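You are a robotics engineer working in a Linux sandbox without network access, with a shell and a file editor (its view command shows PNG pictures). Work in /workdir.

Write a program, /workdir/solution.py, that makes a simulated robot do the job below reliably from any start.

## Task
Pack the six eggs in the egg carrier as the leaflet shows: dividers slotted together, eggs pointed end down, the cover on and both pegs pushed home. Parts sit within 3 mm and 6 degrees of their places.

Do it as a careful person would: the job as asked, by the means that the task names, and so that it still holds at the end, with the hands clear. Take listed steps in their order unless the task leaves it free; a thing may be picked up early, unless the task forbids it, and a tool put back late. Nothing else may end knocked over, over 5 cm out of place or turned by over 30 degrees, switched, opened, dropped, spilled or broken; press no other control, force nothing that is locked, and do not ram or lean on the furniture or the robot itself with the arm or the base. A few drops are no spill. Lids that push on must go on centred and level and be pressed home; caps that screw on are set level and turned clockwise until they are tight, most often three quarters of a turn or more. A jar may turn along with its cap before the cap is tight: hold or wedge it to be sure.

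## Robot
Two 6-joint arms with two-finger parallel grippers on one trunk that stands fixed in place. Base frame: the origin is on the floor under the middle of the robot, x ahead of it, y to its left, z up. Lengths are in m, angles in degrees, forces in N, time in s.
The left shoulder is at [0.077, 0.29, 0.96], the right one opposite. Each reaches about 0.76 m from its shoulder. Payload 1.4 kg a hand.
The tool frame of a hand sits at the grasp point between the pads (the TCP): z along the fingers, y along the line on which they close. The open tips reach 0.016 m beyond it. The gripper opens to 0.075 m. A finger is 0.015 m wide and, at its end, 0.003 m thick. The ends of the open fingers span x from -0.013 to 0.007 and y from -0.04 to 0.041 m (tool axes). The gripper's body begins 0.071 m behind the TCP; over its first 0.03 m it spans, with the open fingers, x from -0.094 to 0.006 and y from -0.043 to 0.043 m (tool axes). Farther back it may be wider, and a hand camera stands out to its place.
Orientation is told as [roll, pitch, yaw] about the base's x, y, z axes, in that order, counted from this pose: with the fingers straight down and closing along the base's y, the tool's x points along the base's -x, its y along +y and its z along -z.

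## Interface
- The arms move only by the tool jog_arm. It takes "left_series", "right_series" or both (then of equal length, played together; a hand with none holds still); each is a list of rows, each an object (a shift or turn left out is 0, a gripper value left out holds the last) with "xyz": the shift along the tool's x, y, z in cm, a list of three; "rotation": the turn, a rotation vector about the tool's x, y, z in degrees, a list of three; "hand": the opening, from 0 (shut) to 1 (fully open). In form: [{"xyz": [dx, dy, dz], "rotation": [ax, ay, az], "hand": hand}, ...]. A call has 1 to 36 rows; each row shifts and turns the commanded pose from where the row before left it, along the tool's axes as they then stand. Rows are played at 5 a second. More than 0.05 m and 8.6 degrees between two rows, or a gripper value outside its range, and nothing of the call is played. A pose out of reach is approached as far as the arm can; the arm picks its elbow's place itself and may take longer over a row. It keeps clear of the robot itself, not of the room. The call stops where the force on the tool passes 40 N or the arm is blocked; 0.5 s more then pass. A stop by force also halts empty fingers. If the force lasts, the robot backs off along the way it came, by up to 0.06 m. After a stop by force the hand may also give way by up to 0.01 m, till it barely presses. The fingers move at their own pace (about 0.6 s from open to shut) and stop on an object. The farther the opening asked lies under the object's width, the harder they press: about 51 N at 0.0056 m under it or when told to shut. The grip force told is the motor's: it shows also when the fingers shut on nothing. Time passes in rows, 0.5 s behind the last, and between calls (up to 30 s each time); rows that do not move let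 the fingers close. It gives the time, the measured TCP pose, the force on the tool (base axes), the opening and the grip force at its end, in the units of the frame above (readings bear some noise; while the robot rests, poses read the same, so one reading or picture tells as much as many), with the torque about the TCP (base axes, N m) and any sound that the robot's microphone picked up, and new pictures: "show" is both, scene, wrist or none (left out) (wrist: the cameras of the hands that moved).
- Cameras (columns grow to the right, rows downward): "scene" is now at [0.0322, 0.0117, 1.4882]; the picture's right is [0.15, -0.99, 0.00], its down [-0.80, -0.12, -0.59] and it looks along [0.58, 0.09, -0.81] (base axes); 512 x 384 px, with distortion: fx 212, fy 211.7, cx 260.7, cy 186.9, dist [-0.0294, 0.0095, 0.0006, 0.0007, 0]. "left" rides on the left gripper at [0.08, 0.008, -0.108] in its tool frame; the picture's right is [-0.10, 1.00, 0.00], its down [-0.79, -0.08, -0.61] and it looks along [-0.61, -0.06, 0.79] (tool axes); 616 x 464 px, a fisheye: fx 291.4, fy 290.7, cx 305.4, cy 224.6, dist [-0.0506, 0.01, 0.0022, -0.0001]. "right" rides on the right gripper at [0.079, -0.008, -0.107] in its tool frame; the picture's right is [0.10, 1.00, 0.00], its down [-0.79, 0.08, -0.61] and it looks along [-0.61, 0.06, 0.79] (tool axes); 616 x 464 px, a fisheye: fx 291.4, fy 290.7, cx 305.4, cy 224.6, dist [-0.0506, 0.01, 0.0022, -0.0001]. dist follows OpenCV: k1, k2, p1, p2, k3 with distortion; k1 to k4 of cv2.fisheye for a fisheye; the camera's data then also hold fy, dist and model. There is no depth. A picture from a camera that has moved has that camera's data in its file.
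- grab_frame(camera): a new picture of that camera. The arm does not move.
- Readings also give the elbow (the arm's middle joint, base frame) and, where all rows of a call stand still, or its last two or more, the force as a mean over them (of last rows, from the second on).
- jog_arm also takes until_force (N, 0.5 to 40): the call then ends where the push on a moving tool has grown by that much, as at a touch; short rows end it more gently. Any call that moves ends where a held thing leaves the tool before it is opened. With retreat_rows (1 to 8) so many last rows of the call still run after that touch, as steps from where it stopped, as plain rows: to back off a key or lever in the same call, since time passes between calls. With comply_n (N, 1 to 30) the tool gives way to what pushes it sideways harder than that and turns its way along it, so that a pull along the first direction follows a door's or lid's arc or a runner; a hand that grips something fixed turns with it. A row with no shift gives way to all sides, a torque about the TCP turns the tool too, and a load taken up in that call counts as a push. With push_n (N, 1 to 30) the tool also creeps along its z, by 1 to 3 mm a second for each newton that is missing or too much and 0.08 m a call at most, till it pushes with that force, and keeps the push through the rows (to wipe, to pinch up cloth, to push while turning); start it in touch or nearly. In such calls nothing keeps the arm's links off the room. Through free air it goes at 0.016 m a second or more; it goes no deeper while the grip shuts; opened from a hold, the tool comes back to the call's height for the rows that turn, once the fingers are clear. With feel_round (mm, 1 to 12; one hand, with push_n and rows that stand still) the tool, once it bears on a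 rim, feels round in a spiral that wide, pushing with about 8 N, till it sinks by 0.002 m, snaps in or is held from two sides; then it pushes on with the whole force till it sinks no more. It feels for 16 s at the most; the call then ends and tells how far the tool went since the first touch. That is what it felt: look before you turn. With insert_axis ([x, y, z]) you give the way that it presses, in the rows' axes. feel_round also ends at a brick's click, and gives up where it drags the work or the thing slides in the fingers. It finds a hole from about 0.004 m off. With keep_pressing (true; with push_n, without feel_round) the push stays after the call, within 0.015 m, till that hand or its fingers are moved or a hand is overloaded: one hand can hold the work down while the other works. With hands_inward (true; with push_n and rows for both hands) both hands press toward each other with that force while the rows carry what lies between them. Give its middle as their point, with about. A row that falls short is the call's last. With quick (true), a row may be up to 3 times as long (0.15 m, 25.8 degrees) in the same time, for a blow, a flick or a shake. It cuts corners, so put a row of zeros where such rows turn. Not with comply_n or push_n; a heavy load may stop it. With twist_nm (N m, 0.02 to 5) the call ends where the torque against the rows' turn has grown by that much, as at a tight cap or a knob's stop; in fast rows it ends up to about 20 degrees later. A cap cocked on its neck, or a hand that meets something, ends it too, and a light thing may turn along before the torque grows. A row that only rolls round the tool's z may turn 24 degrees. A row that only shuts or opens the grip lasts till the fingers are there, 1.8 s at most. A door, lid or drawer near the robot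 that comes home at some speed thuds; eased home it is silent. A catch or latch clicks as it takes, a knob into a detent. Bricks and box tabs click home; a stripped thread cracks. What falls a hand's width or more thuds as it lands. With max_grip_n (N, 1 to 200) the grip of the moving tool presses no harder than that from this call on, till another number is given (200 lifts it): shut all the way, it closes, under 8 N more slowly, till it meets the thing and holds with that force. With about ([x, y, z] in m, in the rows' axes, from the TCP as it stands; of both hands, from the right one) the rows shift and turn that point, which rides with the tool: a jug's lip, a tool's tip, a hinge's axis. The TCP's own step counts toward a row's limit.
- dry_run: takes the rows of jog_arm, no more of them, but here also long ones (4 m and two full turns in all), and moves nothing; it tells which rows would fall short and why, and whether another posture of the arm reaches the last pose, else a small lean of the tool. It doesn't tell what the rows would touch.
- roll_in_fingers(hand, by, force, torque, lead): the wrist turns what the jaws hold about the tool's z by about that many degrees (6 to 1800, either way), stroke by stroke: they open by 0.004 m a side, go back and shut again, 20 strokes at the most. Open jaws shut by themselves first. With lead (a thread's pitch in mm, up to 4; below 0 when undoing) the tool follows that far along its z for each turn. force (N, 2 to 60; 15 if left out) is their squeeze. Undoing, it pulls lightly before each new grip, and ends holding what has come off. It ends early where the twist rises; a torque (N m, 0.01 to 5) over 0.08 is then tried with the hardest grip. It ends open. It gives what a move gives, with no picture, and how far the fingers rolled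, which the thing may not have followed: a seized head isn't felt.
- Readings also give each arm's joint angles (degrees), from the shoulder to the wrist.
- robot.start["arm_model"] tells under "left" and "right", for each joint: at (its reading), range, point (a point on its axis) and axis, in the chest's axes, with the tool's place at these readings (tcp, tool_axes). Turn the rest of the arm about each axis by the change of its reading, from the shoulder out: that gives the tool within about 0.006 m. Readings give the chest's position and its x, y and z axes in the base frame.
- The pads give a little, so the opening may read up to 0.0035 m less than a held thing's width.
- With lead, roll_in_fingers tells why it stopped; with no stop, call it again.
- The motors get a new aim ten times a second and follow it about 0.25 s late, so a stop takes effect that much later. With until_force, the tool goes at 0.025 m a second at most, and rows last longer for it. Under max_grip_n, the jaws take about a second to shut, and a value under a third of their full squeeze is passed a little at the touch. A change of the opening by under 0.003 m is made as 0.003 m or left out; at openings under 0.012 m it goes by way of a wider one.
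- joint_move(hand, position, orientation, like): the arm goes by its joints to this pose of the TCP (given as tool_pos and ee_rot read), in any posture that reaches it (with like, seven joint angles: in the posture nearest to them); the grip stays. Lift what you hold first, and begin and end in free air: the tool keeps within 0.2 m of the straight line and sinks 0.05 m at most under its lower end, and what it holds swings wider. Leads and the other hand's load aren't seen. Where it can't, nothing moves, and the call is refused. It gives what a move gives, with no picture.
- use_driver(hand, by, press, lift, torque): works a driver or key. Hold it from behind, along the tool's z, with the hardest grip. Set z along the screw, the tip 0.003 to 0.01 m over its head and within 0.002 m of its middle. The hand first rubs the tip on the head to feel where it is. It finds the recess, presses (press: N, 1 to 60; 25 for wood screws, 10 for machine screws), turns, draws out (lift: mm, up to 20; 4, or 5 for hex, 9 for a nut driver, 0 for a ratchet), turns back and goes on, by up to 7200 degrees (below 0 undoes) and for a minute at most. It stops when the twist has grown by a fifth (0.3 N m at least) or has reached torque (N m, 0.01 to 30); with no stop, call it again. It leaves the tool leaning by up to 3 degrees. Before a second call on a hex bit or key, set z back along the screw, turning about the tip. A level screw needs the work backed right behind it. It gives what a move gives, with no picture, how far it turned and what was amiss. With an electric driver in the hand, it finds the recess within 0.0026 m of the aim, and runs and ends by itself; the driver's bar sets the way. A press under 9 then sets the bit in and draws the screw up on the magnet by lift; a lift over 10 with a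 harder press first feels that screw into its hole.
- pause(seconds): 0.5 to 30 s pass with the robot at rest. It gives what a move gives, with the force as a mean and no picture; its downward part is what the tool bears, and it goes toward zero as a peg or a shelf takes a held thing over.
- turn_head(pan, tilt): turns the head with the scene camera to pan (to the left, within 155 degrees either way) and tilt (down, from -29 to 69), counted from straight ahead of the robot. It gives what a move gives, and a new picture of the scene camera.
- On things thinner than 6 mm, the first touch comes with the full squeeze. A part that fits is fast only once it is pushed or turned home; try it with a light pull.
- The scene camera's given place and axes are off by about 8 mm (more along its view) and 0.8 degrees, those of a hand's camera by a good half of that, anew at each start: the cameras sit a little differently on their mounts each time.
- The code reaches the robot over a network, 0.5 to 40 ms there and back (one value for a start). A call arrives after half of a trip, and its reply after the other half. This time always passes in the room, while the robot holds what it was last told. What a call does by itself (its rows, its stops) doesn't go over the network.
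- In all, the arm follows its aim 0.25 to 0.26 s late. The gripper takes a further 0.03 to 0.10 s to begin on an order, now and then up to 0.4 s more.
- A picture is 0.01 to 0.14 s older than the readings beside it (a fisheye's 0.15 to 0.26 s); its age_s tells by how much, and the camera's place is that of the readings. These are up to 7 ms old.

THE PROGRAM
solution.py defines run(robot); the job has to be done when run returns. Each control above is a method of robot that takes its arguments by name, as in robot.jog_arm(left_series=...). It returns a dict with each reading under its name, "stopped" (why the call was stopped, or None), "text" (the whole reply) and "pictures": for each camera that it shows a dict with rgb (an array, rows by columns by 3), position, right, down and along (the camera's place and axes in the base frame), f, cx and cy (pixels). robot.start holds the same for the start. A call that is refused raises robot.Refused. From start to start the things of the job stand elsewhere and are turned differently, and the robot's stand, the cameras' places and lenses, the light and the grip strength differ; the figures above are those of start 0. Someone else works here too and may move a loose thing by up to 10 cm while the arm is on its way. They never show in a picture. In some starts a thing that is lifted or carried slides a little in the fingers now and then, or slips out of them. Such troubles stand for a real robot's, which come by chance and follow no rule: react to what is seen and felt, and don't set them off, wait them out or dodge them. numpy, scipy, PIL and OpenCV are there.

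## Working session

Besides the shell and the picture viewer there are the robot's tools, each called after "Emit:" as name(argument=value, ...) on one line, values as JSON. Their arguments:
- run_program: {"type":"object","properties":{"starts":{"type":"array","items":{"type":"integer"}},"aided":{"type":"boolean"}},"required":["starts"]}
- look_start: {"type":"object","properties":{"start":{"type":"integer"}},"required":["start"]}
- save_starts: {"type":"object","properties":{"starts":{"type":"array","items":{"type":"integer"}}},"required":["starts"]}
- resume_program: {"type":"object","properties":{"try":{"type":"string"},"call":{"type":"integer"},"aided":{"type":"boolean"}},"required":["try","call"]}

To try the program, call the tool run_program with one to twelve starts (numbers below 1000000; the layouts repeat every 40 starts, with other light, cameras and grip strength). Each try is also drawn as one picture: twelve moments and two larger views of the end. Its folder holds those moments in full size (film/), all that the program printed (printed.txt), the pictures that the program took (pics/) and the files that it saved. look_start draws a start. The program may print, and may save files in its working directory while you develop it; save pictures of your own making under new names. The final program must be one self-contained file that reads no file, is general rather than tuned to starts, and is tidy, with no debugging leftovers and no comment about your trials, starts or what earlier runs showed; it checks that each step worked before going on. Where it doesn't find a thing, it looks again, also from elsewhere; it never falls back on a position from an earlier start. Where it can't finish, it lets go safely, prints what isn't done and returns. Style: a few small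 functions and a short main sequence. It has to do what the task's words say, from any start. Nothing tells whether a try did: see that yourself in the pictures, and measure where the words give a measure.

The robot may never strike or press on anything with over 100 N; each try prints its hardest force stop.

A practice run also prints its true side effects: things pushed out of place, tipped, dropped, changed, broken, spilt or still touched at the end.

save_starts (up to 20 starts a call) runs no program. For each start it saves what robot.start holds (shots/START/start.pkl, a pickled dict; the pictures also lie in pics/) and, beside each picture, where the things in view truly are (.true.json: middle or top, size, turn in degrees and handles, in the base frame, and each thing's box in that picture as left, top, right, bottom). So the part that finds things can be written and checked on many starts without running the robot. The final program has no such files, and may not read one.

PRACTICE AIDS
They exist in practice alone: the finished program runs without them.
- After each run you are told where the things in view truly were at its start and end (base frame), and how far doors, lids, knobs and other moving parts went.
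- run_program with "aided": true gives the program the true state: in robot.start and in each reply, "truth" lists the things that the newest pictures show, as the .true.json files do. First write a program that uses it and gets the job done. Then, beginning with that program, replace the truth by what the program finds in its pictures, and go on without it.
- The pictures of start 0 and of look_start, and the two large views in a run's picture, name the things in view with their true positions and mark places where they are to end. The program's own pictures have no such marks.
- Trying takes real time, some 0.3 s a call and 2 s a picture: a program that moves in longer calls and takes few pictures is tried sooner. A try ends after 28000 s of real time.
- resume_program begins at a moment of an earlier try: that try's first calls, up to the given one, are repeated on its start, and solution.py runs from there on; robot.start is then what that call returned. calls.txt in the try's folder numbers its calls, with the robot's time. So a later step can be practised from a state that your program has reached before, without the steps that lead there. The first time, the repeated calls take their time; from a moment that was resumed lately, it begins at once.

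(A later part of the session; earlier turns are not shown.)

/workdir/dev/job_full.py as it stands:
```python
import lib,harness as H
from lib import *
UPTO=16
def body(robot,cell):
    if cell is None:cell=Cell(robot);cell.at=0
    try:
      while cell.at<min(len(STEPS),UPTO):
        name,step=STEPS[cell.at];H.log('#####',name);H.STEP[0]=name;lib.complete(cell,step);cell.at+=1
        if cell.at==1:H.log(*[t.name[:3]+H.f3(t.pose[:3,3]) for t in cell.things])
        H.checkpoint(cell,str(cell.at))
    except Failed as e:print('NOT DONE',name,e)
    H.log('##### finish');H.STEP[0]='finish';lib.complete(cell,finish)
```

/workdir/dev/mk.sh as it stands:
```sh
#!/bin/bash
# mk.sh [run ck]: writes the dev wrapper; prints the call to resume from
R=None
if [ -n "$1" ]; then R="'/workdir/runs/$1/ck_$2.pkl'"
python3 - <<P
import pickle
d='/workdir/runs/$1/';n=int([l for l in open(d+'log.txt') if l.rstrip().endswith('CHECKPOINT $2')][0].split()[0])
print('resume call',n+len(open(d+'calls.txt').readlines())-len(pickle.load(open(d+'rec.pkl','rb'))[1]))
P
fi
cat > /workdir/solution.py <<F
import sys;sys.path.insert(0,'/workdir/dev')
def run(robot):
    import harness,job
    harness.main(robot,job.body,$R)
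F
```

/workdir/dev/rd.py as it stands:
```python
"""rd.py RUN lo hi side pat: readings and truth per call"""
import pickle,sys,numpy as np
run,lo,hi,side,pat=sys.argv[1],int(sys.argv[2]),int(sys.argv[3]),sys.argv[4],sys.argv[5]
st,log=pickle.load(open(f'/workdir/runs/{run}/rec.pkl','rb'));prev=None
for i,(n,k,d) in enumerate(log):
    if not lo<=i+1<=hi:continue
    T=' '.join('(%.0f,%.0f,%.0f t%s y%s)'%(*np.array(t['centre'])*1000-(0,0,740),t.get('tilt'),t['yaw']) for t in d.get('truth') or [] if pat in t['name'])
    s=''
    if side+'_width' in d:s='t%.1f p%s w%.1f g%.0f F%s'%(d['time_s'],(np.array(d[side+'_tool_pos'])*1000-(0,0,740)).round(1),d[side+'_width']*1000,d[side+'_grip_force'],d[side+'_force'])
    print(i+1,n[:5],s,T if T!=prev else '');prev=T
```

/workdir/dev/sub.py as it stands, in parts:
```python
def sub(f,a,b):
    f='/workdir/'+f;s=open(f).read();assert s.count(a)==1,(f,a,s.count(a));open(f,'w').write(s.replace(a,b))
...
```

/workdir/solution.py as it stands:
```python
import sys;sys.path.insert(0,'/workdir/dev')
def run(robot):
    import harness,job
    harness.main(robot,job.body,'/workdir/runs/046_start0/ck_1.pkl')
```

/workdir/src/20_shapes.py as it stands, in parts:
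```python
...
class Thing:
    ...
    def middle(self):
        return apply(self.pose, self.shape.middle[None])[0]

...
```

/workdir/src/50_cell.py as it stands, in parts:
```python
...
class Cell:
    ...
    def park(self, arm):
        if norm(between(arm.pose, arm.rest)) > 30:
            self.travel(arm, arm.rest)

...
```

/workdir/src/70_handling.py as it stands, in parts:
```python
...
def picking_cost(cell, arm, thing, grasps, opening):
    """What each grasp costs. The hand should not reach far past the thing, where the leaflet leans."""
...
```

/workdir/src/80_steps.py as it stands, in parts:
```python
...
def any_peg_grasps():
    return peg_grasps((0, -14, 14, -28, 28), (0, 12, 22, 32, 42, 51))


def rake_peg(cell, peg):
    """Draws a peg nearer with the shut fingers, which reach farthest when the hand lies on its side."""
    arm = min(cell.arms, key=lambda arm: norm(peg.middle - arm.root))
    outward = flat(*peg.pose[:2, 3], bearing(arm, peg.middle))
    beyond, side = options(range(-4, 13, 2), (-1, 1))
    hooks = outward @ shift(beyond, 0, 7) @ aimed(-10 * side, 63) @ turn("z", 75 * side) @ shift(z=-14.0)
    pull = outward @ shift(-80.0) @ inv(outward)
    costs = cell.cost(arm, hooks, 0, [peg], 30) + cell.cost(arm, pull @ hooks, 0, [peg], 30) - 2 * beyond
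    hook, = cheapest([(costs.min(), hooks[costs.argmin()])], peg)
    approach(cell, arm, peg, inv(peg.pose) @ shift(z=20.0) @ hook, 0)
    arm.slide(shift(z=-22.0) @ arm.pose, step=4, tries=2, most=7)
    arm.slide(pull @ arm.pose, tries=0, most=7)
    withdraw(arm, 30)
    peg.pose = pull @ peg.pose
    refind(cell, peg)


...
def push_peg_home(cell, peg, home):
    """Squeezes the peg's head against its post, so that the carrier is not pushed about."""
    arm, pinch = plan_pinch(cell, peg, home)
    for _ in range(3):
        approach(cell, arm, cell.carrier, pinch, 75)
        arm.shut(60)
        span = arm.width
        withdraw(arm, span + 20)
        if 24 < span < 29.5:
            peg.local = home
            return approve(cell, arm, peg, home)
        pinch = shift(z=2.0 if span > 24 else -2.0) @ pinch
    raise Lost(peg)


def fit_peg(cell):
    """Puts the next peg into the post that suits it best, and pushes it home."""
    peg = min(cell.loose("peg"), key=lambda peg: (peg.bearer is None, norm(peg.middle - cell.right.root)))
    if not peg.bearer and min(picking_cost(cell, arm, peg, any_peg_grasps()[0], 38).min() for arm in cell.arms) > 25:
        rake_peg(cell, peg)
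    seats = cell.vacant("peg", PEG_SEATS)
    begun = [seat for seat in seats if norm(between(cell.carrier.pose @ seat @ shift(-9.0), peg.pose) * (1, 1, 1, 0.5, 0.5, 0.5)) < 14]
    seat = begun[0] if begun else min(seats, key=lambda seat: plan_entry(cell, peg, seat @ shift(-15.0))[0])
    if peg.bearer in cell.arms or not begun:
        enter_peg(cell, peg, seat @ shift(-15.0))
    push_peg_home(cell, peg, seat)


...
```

```bash
cd /workdir; cat src/70_handling.py; python3 dev/rd.py 048_start0 40 70 right peg
```

```text
# ---------------------------------------------------------------- picking and putting

PAD = np.array([-2.0, 0.0, 8.0])
CARRIER_DOUBT, COVER_PLAY = np.array([(2, 2, 2, 0.5, 0.5, 1), (1, 1, 0.05, 0.02, 0.02, 0.4)])


def grips(point, orientations):
    """Tool poses that put the middle of the pads on a point."""
    return shift(*point) @ orientations @ shift(*-PAD)


def shallow(thing, eye):
    """Whether a small thing is seen so flatly that its place on the ground cannot be told."""
    return thing.shape.radius < 30 and (eye - thing.middle)[2] < 0.47 * norm(eye - thing.middle)


def see(cell, view, thing, reach, least=0.5):
    """Updates a thing's pose from a view. What a hand holds can only slide and turn between the pads."""
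    start, middle, small = thing.pose, thing.middle, thing.shape.radius < 30
    if isinstance(thing.bearer, Arm):
        plane = thing.bearer.pose @ shift(*PAD) @ turn("x", 90.0)
        score = locate(view, thing, reach, 0 if small else 1.5 * reach, cell.things, (0.4, 0.4), plane)
        if thing.shape is PEG and score < 0.7:
            twin = thing.copy()
            turned = locate(view, twin, reach, 25, cell.things, (0.4, 0.4), plane)
            score, thing.pose = (turned, twin.pose) if turned > score + 0.1 else (score, thing.pose)
    elif shallow(thing, view.eye):
        score = locate(view, thing, reach, 0, cell.things, frame=shift(*middle - view.eye) @ view.pose)
    elif thing.shape is EGG:
        score = locate(view, thing, reach, 0, cell.things, (max(reach / 4, 1.5), 0.4), shift(*middle))
    else:
        slack = max(reach / 4 * small, 1.5), 0.4
        score = locate(view, thing, reach, 30 * reach / thing.shape.radius, cell.things, slack)
    if score < least:
        thing.pose = start
        raise Lost(thing)
    if small:
        doubt_distance(cell, view, thing, middle, score)


def doubt_distance(cell, view, thing, before, score):
    """One picture tells a small thing's distance badly, so a large change of that is kept only if it fits better."""
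    found, moved, ray = thing.pose, thing.middle - before, (thing.middle - view.eye) / norm(thing.middle - view.eye)
    most = 0.7 + 2 * norm(np.cross(moved, ray))
    thing.pose = shift(*ray * (np.clip(moved @ ray, -most, most) - moved @ ray)) @ found
    if view.agreement(thing, cell.things) < score - 0.15:
        thing.pose = found


def hidden(blocker, thing, pose, eye):
    """How much of a thing at a pose lies behind the blocker."""
    sights = apply(pose @ shift(*thing.shape.middle), corners((-10, -10, -10), (10, 10, 20), (2, 2, 2)))
    return blocker.hides(sights, eye).mean()


def picking_cost(cell, arm, thing, grasps, opening):
    """What each grasp costs. The hand should not reach far past the thing, where the leaflet leans."""
    tools = thing.pose @ grasps
    x, _, z = np.moveaxis(apply(tools, np.concatenate(fingers(opening) + HOUSINGS)[::3]), -1, 0)
    beyond = (x - 0.45 * (z - TABLE)).max(-1) - max(thing.middle[0] + 30, cell.tray.middle[0] + 150)
    unseen = np.array([hidden(cell.deck, thing, thing.pose, eye) for eye in (tools @ arm.mount)[:, :3, 3]])
    return cell.cost(arm, tools, opening, [thing.original], 40) + np.maximum(beyond, 0) / 3 + 40 * unseen


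def choose(cell, arm, thing, grasps, seats, openings, penalty=0.0):
    """The cheapest grasp and seat in the carrier for a thing, after their cost. Both are relative poses.

    The penalty may depend on the seat (rows) and the grasp (columns).
    """
    if arm.held:
        grasps, costs = inv(thing.local)[None], np.zeros((len(seats), 1))
    else:
        costs = np.zeros((len(seats), 1)) + picking_cost(cell, arm, thing, grasps, openings[0]) + penalty
    able = costs < costs.min() + 25
    tools = cell.carrier.pose @ seats[:, None] @ grasps
    costs[able] += cell.cost(arm, tools[able], openings[1], [thing.original], 50)
    for i, j in zip(*np.nonzero(able & (costs < costs[able].min() + 5))):
        costs[i, j] += 5 * hidden(cell.carrier, thing, cell.carrier.pose @ seats[i], (tools[i, j] @ arm.mount)[:3, 3])
    seat, grasp = np.unravel_index(np.where(able, costs, np.inf).argmin(), costs.shape)
    return costs[seat, grasp], arm, grasps[grasp], seats[seat]


def cheapest(plans, thing):
    cost, *plan = min(plans, key=lambda plan: plan[0])
    if cost >= 1000:
        raise Failed(f"the {thing.name} or its place is out of reach")
    return plan


def approach(cell, arm, thing, grasp, opening):
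    """Brings the open fingers round a thing, guided by the hand's camera."""
    landmark = thing.bearer if thing.name == "divider" and thing.bearer else thing
    cell.park(cell.other(arm))
    if shallow(thing, (thing.pose @ grasp @ arm.mount)[:3, 3]):
        cell.watch(arm, thing.middle, None, 55, 210)
        see(cell, *cell.look(arm), thing, 22)
    cell.travel(arm, raised(thing.pose @ grasp, 50.0), opening)
    see(cell, *cell.look(arm), landmark, 22, 0.4)
    if arm.strain(thing.pose @ grasp) > 30:
        raise Failed(f"the {thing.name} is farther off than it seemed")
    for lift in (22.0, 0.0, 0.0, 0.0):
        arm.slide(raised(thing.pose @ grasp, lift), within=0.6 + lift / 20)
        see(cell, *cell.look(arm), landmark, 6, 0.35)
        miss = norm((inv(thing.pose @ grasp) @ arm.pose)[:3, 3] * (0.5, 1, 0.5))
        if miss < 0.9:
            break
    if miss > 3:
        raise Failed(f"the fingers do not get round the {thing.name}")


def grab(arm, thing, grasp, widths, force):
    """Closes the fingers on a thing that is between them; they have to end up between the two widths apart."""
    opening = arm.width
    arm.relax()
    arm.shut(force)
    if not widths[0] < arm.width < widths[1]:
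        withdraw(arm, max(opening, 16))
        raise Lost(thing)
    thing.origin = thing.bearer, thing.local
    arm.hold(thing, widths[0])
    thing.local = shift(y=-apply(thing.local @ grasp, PAD[None])[0, 1]) @ thing.local
    thing.local = squared(thing.local) if thing.shape is not EGG else thing.local


def take(cell, arm, thing, grasp, widths, force, opening):
    approach(cell, arm, thing, grasp, opening)
    grab(arm, thing, grasp, widths, force)


def squared(local):
    """A flat-sided thing's pose in the hand once the pads have turned it parallel to them."""
    axes = np.concatenate([local[:3, :3].T, -local[:3, :3].T])
    axis = axes[axes[:, 1].argmax()]
    twist = Rotation.align_vectors([(0, 1, 0)], [axis])[0].as_rotvec(degrees=True)
    return shift(*PAD) @ to_pose(np.r_[0, 0, 0, twist]) @ shift(*-PAD) @ local


def withdraw(arm, opening, bearer=None, lift=45.0):
    """Lets go and lifts the hand clear."""
    arm.relax()
    arm.open(opening, bearer)
    arm.slide(shift(z=lift) @ arm.pose, step=7, tries=0)


def carry(cell, arm, goal):
    """Takes the held thing to where the tool is at the goal. An egg stays low, where a fall would not break it."""
    cell.park(cell.other(arm))
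    if arm.held.shape is not EGG or norm(between(arm.pose, goal)[:2]) < 30:
        return cell.travel(arm, goal)
    for tool in cell.low_way(arm, goal):
        arm.slide(tool, step=22, tries=0)


def put_back(cell, arm):
    """Sets the held thing down where it was taken from; a divider goes into the rack's nearest slot."""
    thing = arm.held
    bearer, place = (cell.rack, RACK_SLOTS[0][1]) if thing.name == "divider" else thing.origin
    goal = Thing(thing.name, thing.shape, place, bearer).pose @ inv(thing.local)
    carry(cell, arm, shift(z=45.0) @ goal)
    arm.slide(goal, step=4, most=6)
    withdraw(arm, arm.width + 9)
    thing.bearer, thing.local = bearer, place


def find_posts(cell, view):
    """Refines the covered carrier's pose by its posts, which have some play in the cover's slots."""
    fit([view], {cell.carrier: (cell.carrier.pose, CARRIER_DOUBT)}, cell.things)
    posts = Thing("posts", CARRIER, cell.carrier.pose)
    fit([view], {posts: (posts.pose, COVER_PLAY)}, cell.things)
    cell.carrier.pose = posts.pose


def inspect(cell, arm, thing, observer, reach):
    """Sees where the carrier stands and how a thing sits; the observer's camera adds a view from the side."""
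    carrier, views = cell.carrier, cell.look(*filter(None, (arm, observer)))
    first, second = (thing, carrier) if thing.shape is COVER else (carrier, thing)
    see(cell, views[0], first, reach, 0.4)
    if carrier.shape is COVERED:
        find_posts(cell, views[0])
    freedom = {thing: (thing.pose, np.full(6, reach / 16 if observer else 0.2))}
    if carrier.shape is CARRIER:
        freedom = {carrier: (carrier.pose, CARRIER_DOUBT), **freedom}
    if observer:
        twin = first.copy()
        locate(views[1], twin, 10, 2, cell.things, (2.5, 0.7))
        views[1].pose = first.pose @ inv(twin.pose) @ views[1].pose
        freedom[views[1]] = carrier.pose, np.repeat([2, 0.5], 3)
    if len(views[-1].outline(second, cell.things)[0]) > 30:
        if reach > 5 or views[-1].agreement(second, cell.things) < 0.4:
            see(cell, views[-1], second, reach, 0.3 if reach > 5 else 0.15)
    fit(views, freedom, cell.things)


def follow(cell, arm, goals, observer):
    """Takes the held thing through goals that are relative to the carrier. Backs out if it is blocked."""
    thing, passed = arm.held, []

    def tool_for(goal):
        return cell.carrier.pose @ goal @ inv(thing.local)

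    try:
        for goal in goals:
            arm.slide(tool_for(goal), step=4, within=0.6, most=8)
            inspect(cell, arm, thing, observer, 5)
            error = between(arm.pose, tool_for(goal))
            if max(norm(error[:3]), norm(error[3:])) > 4:
                break
            passed.append(goal)
    finally:
        if len(passed) < len(goals):
            arm.relax()
            for goal in passed[::-1] or goals[:1]:
                arm.slide(tool_for(goal), tries=0)
    return len(passed) == len(goals)


def put(cell, arm, seat, way, observer=None, doubt=(0.0, 0.0, 0.0)):
    """Brings the held thing to a seat, which is relative to the carrier. The way is a list of offsets from the seat.

    If the thing is blocked, the way is tried again a little to either side, by steps of the doubt.
    """
    thing = arm.held
    carry(cell, arm, shift(z=15.0) @ cell.carrier.pose @ seat @ way[0] @ inv(thing.local))
    if observer:
        cell.watch(observer, thing.middle - (0, 0, 30), None, 35, 250)
    for side in (0, 1, -1, 2, -2) if any(doubt) else (0, 0):
        inspect(cell, arm, thing, observer, 16)
        if follow(cell, arm, seat @ shift(*side * np.array(doubt)) @ np.array(way), observer):
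            return
    raise Failed(f"the {thing.name} does not go into its place")


def sits(thing, seat, arm):
    """Whether a thing is in its seat as far as the arm's camera can tell, that is, across its line of sight."""
    centre = shift(*thing.shape.middle)
    error = to_step(inv(seat @ centre) @ thing.local @ centre)
    error *= (thing.name != "divider", 1, 1, 1, 1, thing.shape is not EGG)
    ray = (inv(thing.pose @ centre) @ arm.pose @ arm.mount)[:3, 3]
    error /= 2 if thing.shape is EGG else 1
    return norm(np.cross(error[:3], ray / norm(ray))) < 2.8 and norm(error[:3]) < 7 and norm(error[3:]) < 5


def approve(cell, arm, thing, seat, observer=None):
    """Marks a thing as done once a camera has seen it in its seat; looks from other sides while that is in doubt."""
    judge = observer or arm
    for turned in (0, -40, 40):
        if turned:
            arm, observer = judge, None
            cell.park(cell.other(arm))
            cell.watch(arm, thing.middle, bearing(arm, thing.middle) + turned, 55, 220)
        try:
            inspect(cell, arm, thing, observer, 8)
        except Lost as lost:
            if lost.thing is not thing or turned > 0:
                raise
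            continue
        if sits(thing, seat, judge):
            thing.seated, thing.local = True, seat
            return
    raise Failed(f"the {thing.name} does not sit right")
40 jog_a t109.2 p[733.1 -23.8  14.5] w0.0 g36 F[-2.9, -1.5, 1.7] (740,-22,10 t0 y-47.0)
41 jog_a t109.9 p[735.  -24.7  13.4] w0.0 g36 F[-10.9, -4.8, 3.9] 
42 jog_a t110.6 p[735.2 -21.2  14.2] w0.0 g36 F[7.2, 3.0, -3.4] 
43 jog_a t111.4 p[735.8 -23.   12.8] w0.0 g36 F[0.8, 0.1, -0.1] 
44 jog_a t112.2 p[735.4 -22.5  12.5] w0.0 g36 F[1.5, 1.3, 1.0] 
45 jog_a t112.9 p[730.8 -23.5  13.6] w0.0 g36 F[8.3, 4.4, -2.0] (736,-24,10 t0 y-48.0)
46 jog_a t113.6 p[726.2 -26.4  13.4] w0.0 g36 F[3.8, 1.7, -0.7] (732,-27,10 t0 y-48.0)
47 jog_a t114.3 p[721.1 -28.6  13.5] w0.0 g36 F[5.8, 1.8, -1.5] (727,-29,10 t0 y-49.0)
48 jog_a t115.3 p[716.2 -30.3  12.8] w0.0 g36 F[-6.3, -2.0, 2.3] (723,-31,10 t0 y-49.0)
49 jog_a t116.0 p[712.6 -32.2  13.8] w0.0 g36 F[5.1, 2.0, -1.0] (720,-33,10 t0 y-49.0)
50 jog_a t116.7 p[708.2 -34.   14.6] w0.0 g36 F[9.2, 4.0, -4.2] (716,-35,10 t0 y-49.0)
51 jog_a t117.5 p[702.4 -36.2  13.8] w0.0 g37 F[3.3, 0.8, -0.3] (713,-37,10 t0 y-49.0)
52 jog_a t118.2 p[697.8 -38.2  13.6] w0.0 g36 F[3.0, 0.8, -0.5] (712,-37,10 t0 y-48.0)
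53 jog_a t118.9 p[693.6 -40.2  14.2] w0.0 g36 F[8.1, 3.2, -3.1] 
54 jog_a t119.6 p[685.5 -42.9   7.2] w0.0 g36 F[2.2, 0.8, -1.5] (711,-37,10 t0 y-49.0)
55 jog_a t120.3 p[681.9 -44.5   6. ] w0.0 g36 F[3.6, 0.3, -1.5] 
56 jog_a t121.0 p[676.3 -46.7   6. ] w0.0 g36 F[3.2, 1.4, -2.0] 
57 jog_a t121.8 p[673.3 -46.4   9.5] w0.0 g35 F[4.0, 0.7, -1.4] 
58 jog_a t122.5 p[669.2 -48.7  11.3] w0.0 g36 F[2.5, 0.8, -0.6] 
59 jog_a t123.2 p[663.8 -50.4  11.1] w0.0 g36 F[2.6, 0.7, -0.5] 
60 jog_a t123.9 p[660.5 -52.6  12.3] w0.0 g36 F[2.3, 1.4, -1.9] 
61 jog_a t124.6 p[660.3 -53.1  11.4] w0.0 g36 F[-0.2, -0.5, 0.4] 
62 jog_a t125.7 p[663.7 -52.6  18.6] w30.0 g0 F[-0.9, -0.6, 0.3] 
63 jog_a t126.5 p[662.5 -54.2  19.3] w30.0 g0 F[1.2, -0.6, -0.2] 
64 jog_a t127.2 p[663.8 -51.8  30.9] w30.0 g0 F[3.4, 2.6, -3.4] 
65 jog_a t127.9 p[663.1 -54.1  35.8] w30.0 g0 F[-1.9, -0.3, -1.2] 
66 jog_a t128.6 p[664.2 -52.6  45.6] w30.0 g0 F[2.2, 0.4, -0.9] 
67 jog_a t129.3 p[663.6 -52.6  50.9] w30.0 g0 F[5.1, 2.5, -2.0] 
68 jog_a t130.0 p[664.1 -52.3  57.9] w30.0 g0 F[1.2, 0.8, -2.4] 
69 jog_a t130.8 p[662.6 -53.2  63.1] w30.0 g0 F[2.7, 0.5, -1.4] 
70 jog_a t136.4 p[532.4 -45.4 192.9] w74.9 g0 F[-5.1, -4.1, -1.9] 
```

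```bash
cd /workdir; python3 - <<'E'
import sys;sys.path.insert(0,'/workdir/dev')
from sub import *
sub('src/80_steps.py','''def rake_peg(cell, peg):
''','''def beyond_grasp(cell, peg):
    grasps, _ = any_peg_grasps()
    return not peg.bearer and min(picking_cost(cell, arm, peg, grasps, 38).min() for arm in cell.arms) > 25


def rake_peg(cell, peg):
''')
sub('src/80_steps.py','''    if not peg.bearer and min(picking_cost(cell, arm, peg, any_peg_grasps()[0], 38).min() for arm in cell.arms) > 25:
        rake_peg(cell, peg)
''','''    for _ in range(3):
        if beyond_grasp(cell, peg):
            rake_peg(cell, peg)
''')
E
cat > dev/job_rake.py <<'E'
import lib,harness as H
from lib import *
def body(robot,cell):
    peg=max(cell.all('peg'),key=lambda p:p.middle[0])
    for _ in range(3):
        if lib.beyond_grasp(cell,peg):
            lib.rake_peg(cell,peg);print(peg.middle,[picking_cost(cell, arm, peg, any_peg_grasps()[0], 38).min() for arm in cell.arms])
    cell.park(cell.right)
E
cp dev/job_rake.py dev/job.py; dev/mk.sh 046_start0 1; cat dev/sub.py; cat dev/lib.py
```

```text
resume call 40
def sub(f,a,b):
    f='/workdir/'+f;s=open(f).read();assert s.count(a)==1,(f,a,s.count(a));open(f,'w').write(s.replace(a,b))
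def cut(f,a,b,new):
    f='/workdir/'+f;s=open(f).read();i=s.index(a);j=s.index(b,i+1) if b else len(s);open(f,'w').write(s[:i]+new+s[j:])
import glob,pickle,time,json,sys,os
from PIL import Image
exec(''.join(open(f).read() for f in sorted(glob.glob('/workdir/src/*.py'))),globals())
np.set_printoptions(precision=2,suppress=True,linewidth=200)
class Fake:
    def __init__(s,start):s.start=start
def draw(view,things,others=(),sc=1.5,crop=(0,0,616,350),text=''):
    im=cv2.resize(view.rgb,None,fx=sc,fy=sc,interpolation=cv2.INTER_CUBIC)
    im=255*np.clip(im/(view.arm.white.mean()*1.45 if view.arm.white is not None else 255),0,1)**.8
    im*=cv2.resize(view.free,(im.shape[1],im.shape[0]),interpolation=0)[...,None]*.25+.75;im=im.astype(np.uint8);allp=[]
    for t in things:
        P,D=view.outline(t,others)
        if len(P)==0:continue
        uv=view.project(P);o=view.find_edges(uv,view.normals(P,D),2);allp.append(uv)
        for (u,v),e in zip(uv,o):cv2.circle(im,(int((u+.5)*sc*4-2),int((v+.5)*sc*4-2)),4,(0,255,0) if abs(e)<1.1 else (0,120,255),-1,cv2.LINE_AA,2)
    if crop is None:
        c=allp[0].mean(0);crop=(c[0]-75,c[1]-55,c[0]+75,c[1]+55)
    im=np.ascontiguousarray(im[max(0,int(crop[1]*sc)):int(crop[3]*sc),max(0,int(crop[0]*sc)):int(crop[2]*sc)][::-1,::-1])
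    cv2.putText(im,text,(3,14),0,.45,(255,255,0));return im
def sheet(ims,cols,out='/workdir/pics/m.png'):
    h=max(i.shape[0] for i in ims);w=max(i.shape[1] for i in ims)
    W=np.zeros((h*((len(ims)+cols-1)//cols),w*cols,3),np.uint8)
    for i,m in enumerate(ims): W[(i//cols)*h:(i//cols)*h+m.shape[0],(i%cols)*w:(i%cols)*w+m.shape[1]]=m
    Image.fromarray(W).save(out)
from rec import *
from truth import things as truth
def views_of(folder):
    """All views of a recorded run, without re-running the program."""
    r=Replay(folder);cell=Cell(r);V=[]
    while r.n<len(r.log):
        n,k,d=r.log[r.n];d=getattr(r,n)(**k)
        if 'left_width' in d:cell.left.read(d);cell.right.read(d)
        for c,p in d['pictures'].items():
            a=getattr(cell,c);V.append(View(a,p,cell.other(a)));V[-1].n=r.n
    return cell,V
def prep(folder):
    cell,V=views_of(folder)
    for a,W in((cell.left,V[:4]),(cell.right,V[4:8])):a.white=measure_table_colour(W);fit_mount(a,W)
    for v in V:v.refresh()
    return cell,V
```

Emit:
resume_program(try="046_start0", call=40, aided=true)

```text
start 0: the program ran to its end; ended at 190 s after 120 calls; force stops 0; side effects: none; picture: runs/049_start0/film.png
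truly, at the start (base frame, m): egg carrier middle [0.507, 0.103, 0.791], turned 50.0 degrees; long divider middle [0.56, 0.39, 0.76], turned -90.0 degrees; short divider middle [0.61, 0.39, 0.76], turned -90.0 degrees; short divider middle [0.66, 0.39, 0.76], turned -90.0 degrees; brown egg middle [0.397, -0.125, 0.774], turned -90.0 degrees; brown egg middle [0.472, -0.125, 0.774], turned -90.0 degrees; brown egg middle [0.397, -0.2, 0.774], turned -90.0 degrees; brown egg middle [0.472, -0.2, 0.774], turned -90.0 degrees; brown egg middle [0.397, -0.275, 0.774], turned -90.0 degrees; brown egg middle [0.472, -0.275, 0.774], turned -90.0 degrees; carrier cover middle [0.416, 0.412, 0.768], turned -94.0 degrees; locking peg middle [0.74, -0.022, 0.75], turned -47.0 degrees; locking peg middle [0.579, -0.261, 0.75], turned -110.0 degrees
truly, at the end (base frame, m): egg carrier middle [0.507, 0.103, 0.791], turned 50.0 degrees; long divider middle [0.56, 0.39, 0.76], turned -90.0 degrees; short divider middle [0.61, 0.39, 0.76], turned -90.0 degrees; short divider middle [0.66, 0.39, 0.76], turned -90.0 degrees; brown egg middle [0.397, -0.125, 0.774], turned -90.0 degrees; brown egg middle [0.472, -0.125, 0.774], turned -90.0 degrees; brown egg middle [0.397, -0.2, 0.774], turned -90.0 degrees; brown egg middle [0.472, -0.2, 0.774], turned -90.0 degrees; brown egg middle [0.397, -0.275, 0.774], turned -90.0 degrees; brown egg middle [0.472, -0.275, 0.774], turned -90.0 degrees; carrier cover middle [0.416, 0.412, 0.768], turned -94.0 degrees; locking peg middle [0.633, -0.073, 0.75], turned -43.0 degrees; locking peg middle [0.579, -0.261, 0.75], turned -110.0 degrees
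[704.2  -43.09 747.14] [np.float64(4500.775789958007), np.float64(4500.7521411051075)]
[635.37 -72.48 747.19] [np.float64(4500.775789958007), np.float64(2.8688691706291154)]
cpu 9
```

```bash
cd /workdir; cp dev/job_full.py dev/job.py; dev/mk.sh; rm -rf dev/src_050; cp -r src dev/src_050; cat solution.py; df -h /workdir | tail -1
```

```text
import sys;sys.path.insert(0,'/workdir/dev')
def run(robot):
    import harness,job
    harness.main(robot,job.body,None)
/dev/vda        252G  3.2G   79G   4% /
```

Emit:
run_program(starts=[0,7,8,9,10,11,12,13,14,15,18,19], aided=true)

```text
start 0: the program ran to its end; ended at 1762 s after 1903 calls; force stops 0; side effects: none; picture: runs/050_start0/film.png
truly, at the start (base frame, m): egg carrier middle [0.507, 0.103, 0.791], turned 50.0 degrees; long divider middle [0.56, 0.39, 0.76], turned -90.0 degrees; short divider middle [0.61, 0.39, 0.76], turned -90.0 degrees; short divider middle [0.66, 0.39, 0.76], turned -90.0 degrees; brown egg middle [0.397, -0.125, 0.774], turned -90.0 degrees; brown egg middle [0.472, -0.125, 0.774], turned -90.0 degrees; brown egg middle [0.397, -0.2, 0.774], turned -90.0 degrees; brown egg middle [0.472, -0.2, 0.774], turned -90.0 degrees; brown egg middle [0.397, -0.275, 0.774], turned -90.0 degrees; brown egg middle [0.472, -0.275, 0.774], turned -90.0 degrees; carrier cover middle [0.416, 0.412, 0.768], turned -94.0 degrees; locking peg middle [0.74, -0.022, 0.75], turned -47.0 degrees; locking peg middle [0.579, -0.261, 0.75], turned -110.0 degrees
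truly, at the end (base frame, m): egg carrier middle [0.338, 0.042, 0.791], turned 91.0 degrees; carrier cover middle [0.339, 0.041, 0.812], turned 91.0 degrees; locking peg middle [0.335, 0.138, 0.828], turned 91.0 degrees; locking peg middle [0.339, -0.055, 0.828], turned -89.0 degrees
1429 peg 2 of 2 / approach : the fingers do not get round the peg
cpu 235

start 7: the program ran to its end; ended at 1493 s after 1576 calls; force stops 0; side effects: none; picture: runs/050_start7/film.png
truly, at the start (base frame, m): egg carrier middle [0.493, 0.088, 0.791], turned 74.0 degrees; long divider middle [0.51, 0.39, 0.76], turned -90.0 degrees; short divider middle [0.56, 0.39, 0.76], turned -90.0 degrees; short divider middle [0.61, 0.39, 0.76], turned -90.0 degrees; brown egg middle [0.347, -0.125, 0.774], turned -90.0 degrees; brown egg middle [0.505, -0.108, 0.768], turned 114.0 degrees; brown egg middle [0.347, -0.2, 0.774], turned -90.0 degrees; brown egg middle [0.422, -0.2, 0.774], turned -90.0 degrees; brown egg middle [0.347, -0.275, 0.774], turned -90.0 degrees; brown egg middle [0.422, -0.275, 0.774], turned -90.0 degrees; carrier cover middle [0.387, 0.463, 0.768], turned 75.0 degrees; locking peg middle [0.661, -0.087, 0.75], turned 21.0 degrees; locking peg middle [0.627, -0.205, 0.75], turned -90.0 degrees
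truly, at the end (base frame, m): egg carrier middle [0.338, 0.04, 0.791], turned 90.0 degrees; carrier cover middle [0.339, 0.04, 0.812], turned -90.0 degrees; locking peg middle [0.338, 0.136, 0.828], turned 90.0 degrees; locking peg middle [0.338, -0.056, 0.828], turned -90.0 degrees
cpu 257

start 8: the program ran to its end; ended at 1449 s after 1401 calls; force stops 0; side effects: none; picture: runs/050_start8/film.png
truly, at the start (base frame, m): egg carrier middle [0.466, 0.039, 0.791], turned -162.0 degrees; long divider middle [0.46, 0.39, 0.76], turned -90.0 degrees; short divider middle [0.51, 0.39, 0.76], turned -90.0 degrees; short divider middle [0.56, 0.39, 0.76], turned -90.0 degrees; brown egg middle [0.297, -0.125, 0.774], turned -90.0 degrees; brown egg middle [0.372, -0.125, 0.774], turned -90.0 degrees; brown egg middle [0.297, -0.2, 0.774], turned -90.0 degrees; brown egg middle [0.372, -0.2, 0.774], turned -90.0 degrees; brown egg middle [0.297, -0.275, 0.774], turned -90.0 degrees; brown egg middle [0.372, -0.275, 0.774], turned -90.0 degrees; carrier cover middle [0.337, 0.331, 0.768], turned -100.0 degrees; locking peg middle [0.46, -0.134, 0.75], turned 49.0 degrees; locking peg middle [0.538, -0.256, 0.75], turned -124.0 degrees
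truly, at the end (base frame, m): egg carrier middle [0.337, 0.032, 0.791], turned -91.0 degrees; carrier cover middle [0.336, 0.032, 0.812], turned 89.0 degrees; locking peg middle [0.338, 0.128, 0.828], turned 89.0 degrees; locking peg middle [0.335, -0.064, 0.828], turned -91.0 degrees
cpu 248

start 9: the program ran to its end; ended at 1460 s after 1530 calls; force stops 0; side effects: none; picture: runs/050_start9/film.png
truly, at the start (base frame, m): egg carrier middle [0.463, 0.078, 0.791], turned 52.0 degrees; long divider middle [0.51, 0.34, 0.76], turned -90.0 degrees; short divider middle [0.56, 0.34, 0.76], turned -90.0 degrees; short divider middle [0.61, 0.34, 0.76], turned -90.0 degrees; brown egg middle [0.347, -0.175, 0.774], turned -90.0 degrees; brown egg middle [0.422, -0.175, 0.774], turned -90.0 degrees; brown egg middle [0.347, -0.25, 0.774], turned -90.0 degrees; brown egg middle [0.422, -0.25, 0.774], turned -90.0 degrees; brown egg middle [0.347, -0.325, 0.774], turned -90.0 degrees; brown egg middle [0.422, -0.325, 0.774], turned -90.0 degrees; carrier cover middle [0.372, 0.383, 0.768], turned 78.0 degrees; locking peg middle [0.539, -0.238, 0.75], turned -120.0 degrees; locking peg middle [0.561, -0.342, 0.75], turned 150.0 degrees
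truly, at the end (base frame, m): egg carrier middle [0.335, -0.004, 0.791], turned 90.0 degrees; carrier cover middle [0.334, -0.003, 0.812], turned -90.0 degrees; locking peg middle [0.334, -0.1, 0.828], turned -90.0 degrees; locking peg middle [0.334, 0.092, 0.828], turned 90.0 degrees
cpu 201

start 10: the program ran to its end; ended at 1502 s after 1526 calls; force stops 0; side effects: none; picture: runs/050_start10/film.png
truly, at the start (base frame, m): egg carrier middle [0.525, 0.041, 0.791], turned 130.0 degrees; long divider middle [0.51, 0.34, 0.76], turned -90.0 degrees; short divider middle [0.56, 0.34, 0.76], turned -90.0 degrees; short divider middle [0.61, 0.34, 0.76], turned -90.0 degrees; brown egg middle [0.347, -0.175, 0.774], turned -90.0 degrees; brown egg middle [0.422, -0.175, 0.774], turned -90.0 degrees; brown egg middle [0.347, -0.25, 0.774], turned -90.0 degrees; brown egg middle [0.422, -0.25, 0.774], turned -90.0 degrees; brown egg middle [0.347, -0.325, 0.774], turned -90.0 degrees; brown egg middle [0.422, -0.325, 0.774], turned -90.0 degrees; carrier cover middle [0.367, 0.352, 0.768], turned 77.0 degrees; locking peg middle [0.52, -0.166, 0.75], turned -39.0 degrees; locking peg middle [0.611, -0.208, 0.75], turned -103.0 degrees
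truly, at the end (base frame, m): egg carrier middle [0.336, 0.004, 0.791], turned 91.0 degrees; carrier cover middle [0.335, 0.004, 0.812], turned -89.0 degrees; locking peg middle [0.336, -0.092, 0.828], turned -90.0 degrees; locking peg middle [0.334, 0.1, 0.828], turned 91.0 degrees
cpu 219

start 11: the program ran to its end; ended at 1535 s after 1612 calls; force stops 0; side effects: none; picture: runs/050_start11/film.png
truly, at the start (base frame, m): egg carrier middle [0.541, 0.118, 0.791], turned 73.0 degrees; long divider middle [0.56, 0.44, 0.76], turned -90.0 degrees; short divider middle [0.61, 0.44, 0.76], turned -90.0 degrees; short divider middle [0.66, 0.44, 0.76], turned -90.0 degrees; brown egg middle [0.397, -0.075, 0.774], turned -90.0 degrees; brown egg middle [0.591, -0.109, 0.768], turned 1.0 degrees; brown egg middle [0.397, -0.15, 0.774], turned -90.0 degrees; brown egg middle [0.472, -0.15, 0.774], turned -90.0 degrees; brown egg middle [0.397, -0.225, 0.774], turned -90.0 degrees; brown egg middle [0.472, -0.225, 0.774], turned -90.0 degrees; carrier cover middle [0.408, 0.39, 0.768], turned -86.0 degrees; locking peg middle [0.543, -0.198, 0.75], turned 92.0 degrees; locking peg middle [0.727, -0.278, 0.75], turned 137.0 degrees
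truly, at the end (base frame, m): egg carrier middle [0.336, 0.093, 0.791], turned 90.0 degrees; carrier cover middle [0.337, 0.095, 0.812], turned 89.0 degrees; locking peg middle [0.335, -0.003, 0.828], turned -90.0 degrees; locking peg middle [0.336, 0.189, 0.828], turned 90.0 degrees
cpu 208

start 12: the program ran to its end; ended at 1600 s after 1667 calls; force stops 0; side effects: none; picture: runs/050_start12/film.png
truly, at the start (base frame, m): egg carrier middle [0.447, 0.162, 0.791], turned -108.0 degrees; long divider middle [0.51, 0.44, 0.76], turned -90.0 degrees; short divider middle [0.56, 0.44, 0.76], turned -90.0 degrees; short divider middle [0.61, 0.44, 0.76], turned -90.0 degrees; brown egg middle [0.347, -0.075, 0.774], turned -90.0 degrees; brown egg middle [0.422, -0.075, 0.774], turned -90.0 degrees; brown egg middle [0.347, -0.15, 0.774], turned -90.0 degrees; brown egg middle [0.422, -0.15, 0.774], turned -90.0 degrees; brown egg middle [0.348, -0.285, 0.768], turned -148.0 degrees; brown egg middle [0.422, -0.225, 0.774], turned -90.0 degrees; carrier cover middle [0.381, 0.451, 0.768], turned -93.0 degrees; locking peg middle [0.573, -0.029, 0.75], turned 160.0 degrees; locking peg middle [0.571, -0.134, 0.75], turned 102.0 degrees
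truly, at the end (base frame, m): egg carrier middle [0.334, 0.091, 0.791], turned -89.0 degrees; carrier cover middle [0.334, 0.092, 0.812], turned 91.0 degrees; locking peg middle [0.333, 0.187, 0.828], turned 91.0 degrees; locking peg middle [0.334, -0.005, 0.828], turned -89.0 degrees
cpu 234

start 13: the program ran to its end; ended at 1541 s after 1612 calls; force stops 0; side effects: none; picture: runs/050_start13/film.png
truly, at the start (base frame, m): egg carrier middle [0.554, 0.133, 0.791], turned 44.0 degrees; long divider middle [0.56, 0.44, 0.76], turned -90.0 degrees; short divider middle [0.61, 0.44, 0.76], turned -90.0 degrees; short divider middle [0.66, 0.44, 0.76], turned -90.0 degrees; brown egg middle [0.397, -0.075, 0.774], turned -90.0 degrees; brown egg middle [0.472, -0.075, 0.774], turned -90.0 degrees; brown egg middle [0.397, -0.15, 0.774], turned -90.0 degrees; brown egg middle [0.472, -0.15, 0.774], turned -90.0 degrees; brown egg middle [0.397, -0.225, 0.774], turned -90.0 degrees; brown egg middle [0.472, -0.225, 0.774], turned -90.0 degrees; carrier cover middle [0.407, 0.443, 0.768], turned -87.0 degrees; locking peg middle [0.658, -0.028, 0.75], turned -156.0 degrees; locking peg middle [0.593, -0.188, 0.75], turned -84.0 degrees
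truly, at the end (base frame, m): egg carrier middle [0.34, 0.094, 0.791], turned 90.0 degrees; carrier cover middle [0.339, 0.093, 0.812], turned 90.0 degrees; locking peg middle [0.339, 0.19, 0.828], turned 90.0 degrees; locking peg middle [0.338, -0.002, 0.828], turned -90.0 degrees
987 egg 5 of 6 / inspect : the egg is not where it was
cpu 243

start 14: the program ran to its end; ended at 1422 s after 1430 calls; force stops 0; side effects: none; picture: runs/050_start14/film.png
truly, at the start (base frame, m): egg carrier middle [0.404, 0.103, 0.791], turned 177.0 degrees; long divider middle [0.41, 0.44, 0.76], turned -90.0 degrees; short divider middle [0.46, 0.44, 0.76], turned -90.0 degrees; short divider middle [0.51, 0.44, 0.76], turned -90.0 degrees; brown egg middle [0.247, -0.075, 0.774], turned -90.0 degrees; brown egg middle [0.322, -0.075, 0.774], turned -90.0 degrees; brown egg middle [0.247, -0.15, 0.774], turned -90.0 degrees; brown egg middle [0.322, -0.15, 0.774], turned -90.0 degrees; brown egg middle [0.247, -0.225, 0.774], turned -90.0 degrees; brown egg middle [0.322, -0.225, 0.774], turned -90.0 degrees; carrier cover middle [0.289, 0.506, 0.768], turned -101.0 degrees; locking peg middle [0.434, -0.12, 0.75], turned 68.0 degrees; locking peg middle [0.442, -0.296, 0.75], turned -154.0 degrees
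truly, at the end (base frame, m): egg carrier middle [0.336, 0.087, 0.791], turned 92.0 degrees; carrier cover middle [0.335, 0.087, 0.812], turned 92.0 degrees; locking peg middle [0.333, 0.183, 0.828], turned 92.0 degrees; locking peg middle [0.34, -0.008, 0.828], turned -88.0 degrees
835 egg 5 of 6 / travel : the left arm was stopped: it can go no farther
836 egg 5 of 6 / travel : the left arm was stopped: it can go no farther
cpu 245

start 15: the program ran to its end; ended at 1528 s after 1547 calls; force stops 0; side effects: none; picture: runs/050_start15/film.png
truly, at the start (base frame, m): egg carrier middle [0.401, 0.015, 0.791], turned -76.0 degrees; long divider middle [0.46, 0.29, 0.76], turned -90.0 degrees; short divider middle [0.51, 0.29, 0.76], turned -90.0 degrees; short divider middle [0.56, 0.29, 0.76], turned -90.0 degrees; brown egg middle [0.297, -0.225, 0.774], turned -90.0 degrees; brown egg middle [0.372, -0.225, 0.774], turned -90.0 degrees; brown egg middle [0.297, -0.3, 0.774], turned -90.0 degrees; brown egg middle [0.372, -0.3, 0.774], turned -90.0 degrees; brown egg middle [0.281, -0.511, 0.768], turned 173.0 degrees; brown egg middle [0.372, -0.375, 0.774], turned -90.0 degrees; carrier cover middle [0.346, 0.381, 0.768], turned 98.0 degrees; locking peg middle [0.561, -0.219, 0.75], turned -128.0 degrees; locking peg middle [0.558, -0.322, 0.75], turned -145.0 degrees
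truly, at the end (base frame, m): egg carrier middle [0.334, 0.0, 0.791], turned -89.0 degrees; carrier cover middle [0.333, 0.0, 0.812], turned -89.0 degrees; locking peg middle [0.333, 0.096, 0.828], turned 91.0 degrees; locking peg middle [0.336, -0.096, 0.828], turned -89.0 degrees
cpu 224

start 18: the program ran to its end; ended at 1462 s after 1480 calls; force stops 0; side effects: none; picture: runs/050_start18/film.png
truly, at the start (base frame, m): egg carrier middle [0.487, 0.13, 0.791], turned 5.0 degrees; long divider middle [0.46, 0.44, 0.76], turned -90.0 degrees; short divider middle [0.51, 0.44, 0.76], turned -90.0 degrees; short divider middle [0.56, 0.44, 0.76], turned -90.0 degrees; brown egg middle [0.298, -0.075, 0.774], turned -90.0 degrees; brown egg middle [0.451, -0.029, 0.768], turned -9.0 degrees; brown egg middle [0.298, -0.15, 0.774], turned -90.0 degrees; brown egg middle [0.373, -0.15, 0.774], turned -90.0 degrees; brown egg middle [0.297, -0.225, 0.774], turned -90.0 degrees; brown egg middle [0.372, -0.225, 0.774], turned -90.0 degrees; carrier cover middle [0.336, 0.414, 0.768], turned -79.0 degrees; locking peg middle [0.526, -0.134, 0.75], turned 37.0 degrees; locking peg middle [0.452, -0.225, 0.75], turned -109.0 degrees
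truly, at the end (base frame, m): egg carrier middle [0.336, 0.116, 0.791], turned 90.0 degrees; carrier cover middle [0.335, 0.117, 0.812], turned 90.0 degrees; locking peg middle [0.335, 0.212, 0.828], turned 90.0 degrees; locking peg middle [0.337, 0.02, 0.828], turned -90.0 degrees
cpu 248

start 19: the program ran to its end; ended at 1489 s after 1494 calls; force stops 0; side effects: none; picture: runs/050_start19/film.png
truly, at the start (base frame, m): egg carrier middle [0.363, 0.173, 0.791], turned 31.0 degrees; long divider middle [0.41, 0.49, 0.76], turned -90.0 degrees; short divider middle [0.46, 0.49, 0.76], turned -90.0 degrees; short divider middle [0.51, 0.49, 0.76], turned -90.0 degrees; brown egg middle [0.247, -0.025, 0.774], turned -90.0 degrees; brown egg middle [0.322, -0.025, 0.774], turned -90.0 degrees; brown egg middle [0.247, -0.1, 0.774], turned -90.0 degrees; brown egg middle [0.322, -0.1, 0.774], turned -90.0 degrees; brown egg middle [0.247, -0.175, 0.774], turned -90.0 degrees; brown egg middle [0.322, -0.175, 0.774], turned -90.0 degrees; carrier cover middle [0.269, 0.472, 0.768], turned -86.0 degrees; locking peg middle [0.439, 0.004, 0.75], turned 105.0 degrees; locking peg middle [0.438, -0.067, 0.75], turned -118.0 degrees; leaflet middle [0.663, 0.022, 0.873], turned -74.0 degrees
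truly, at the end (base frame, m): egg carrier middle [0.337, 0.141, 0.791], turned 89.0 degrees; carrier cover middle [0.337, 0.142, 0.812], turned 89.0 degrees; locking peg middle [0.338, 0.237, 0.828], turned 89.0 degrees; locking peg middle [0.335, 0.045, 0.828], turned -91.0 degrees
1081 the cover / travel : the left arm was stopped: stopped in row 6 (left hand): the held thing left the tool; the commanded pose is now the measured one
cpu 223
```

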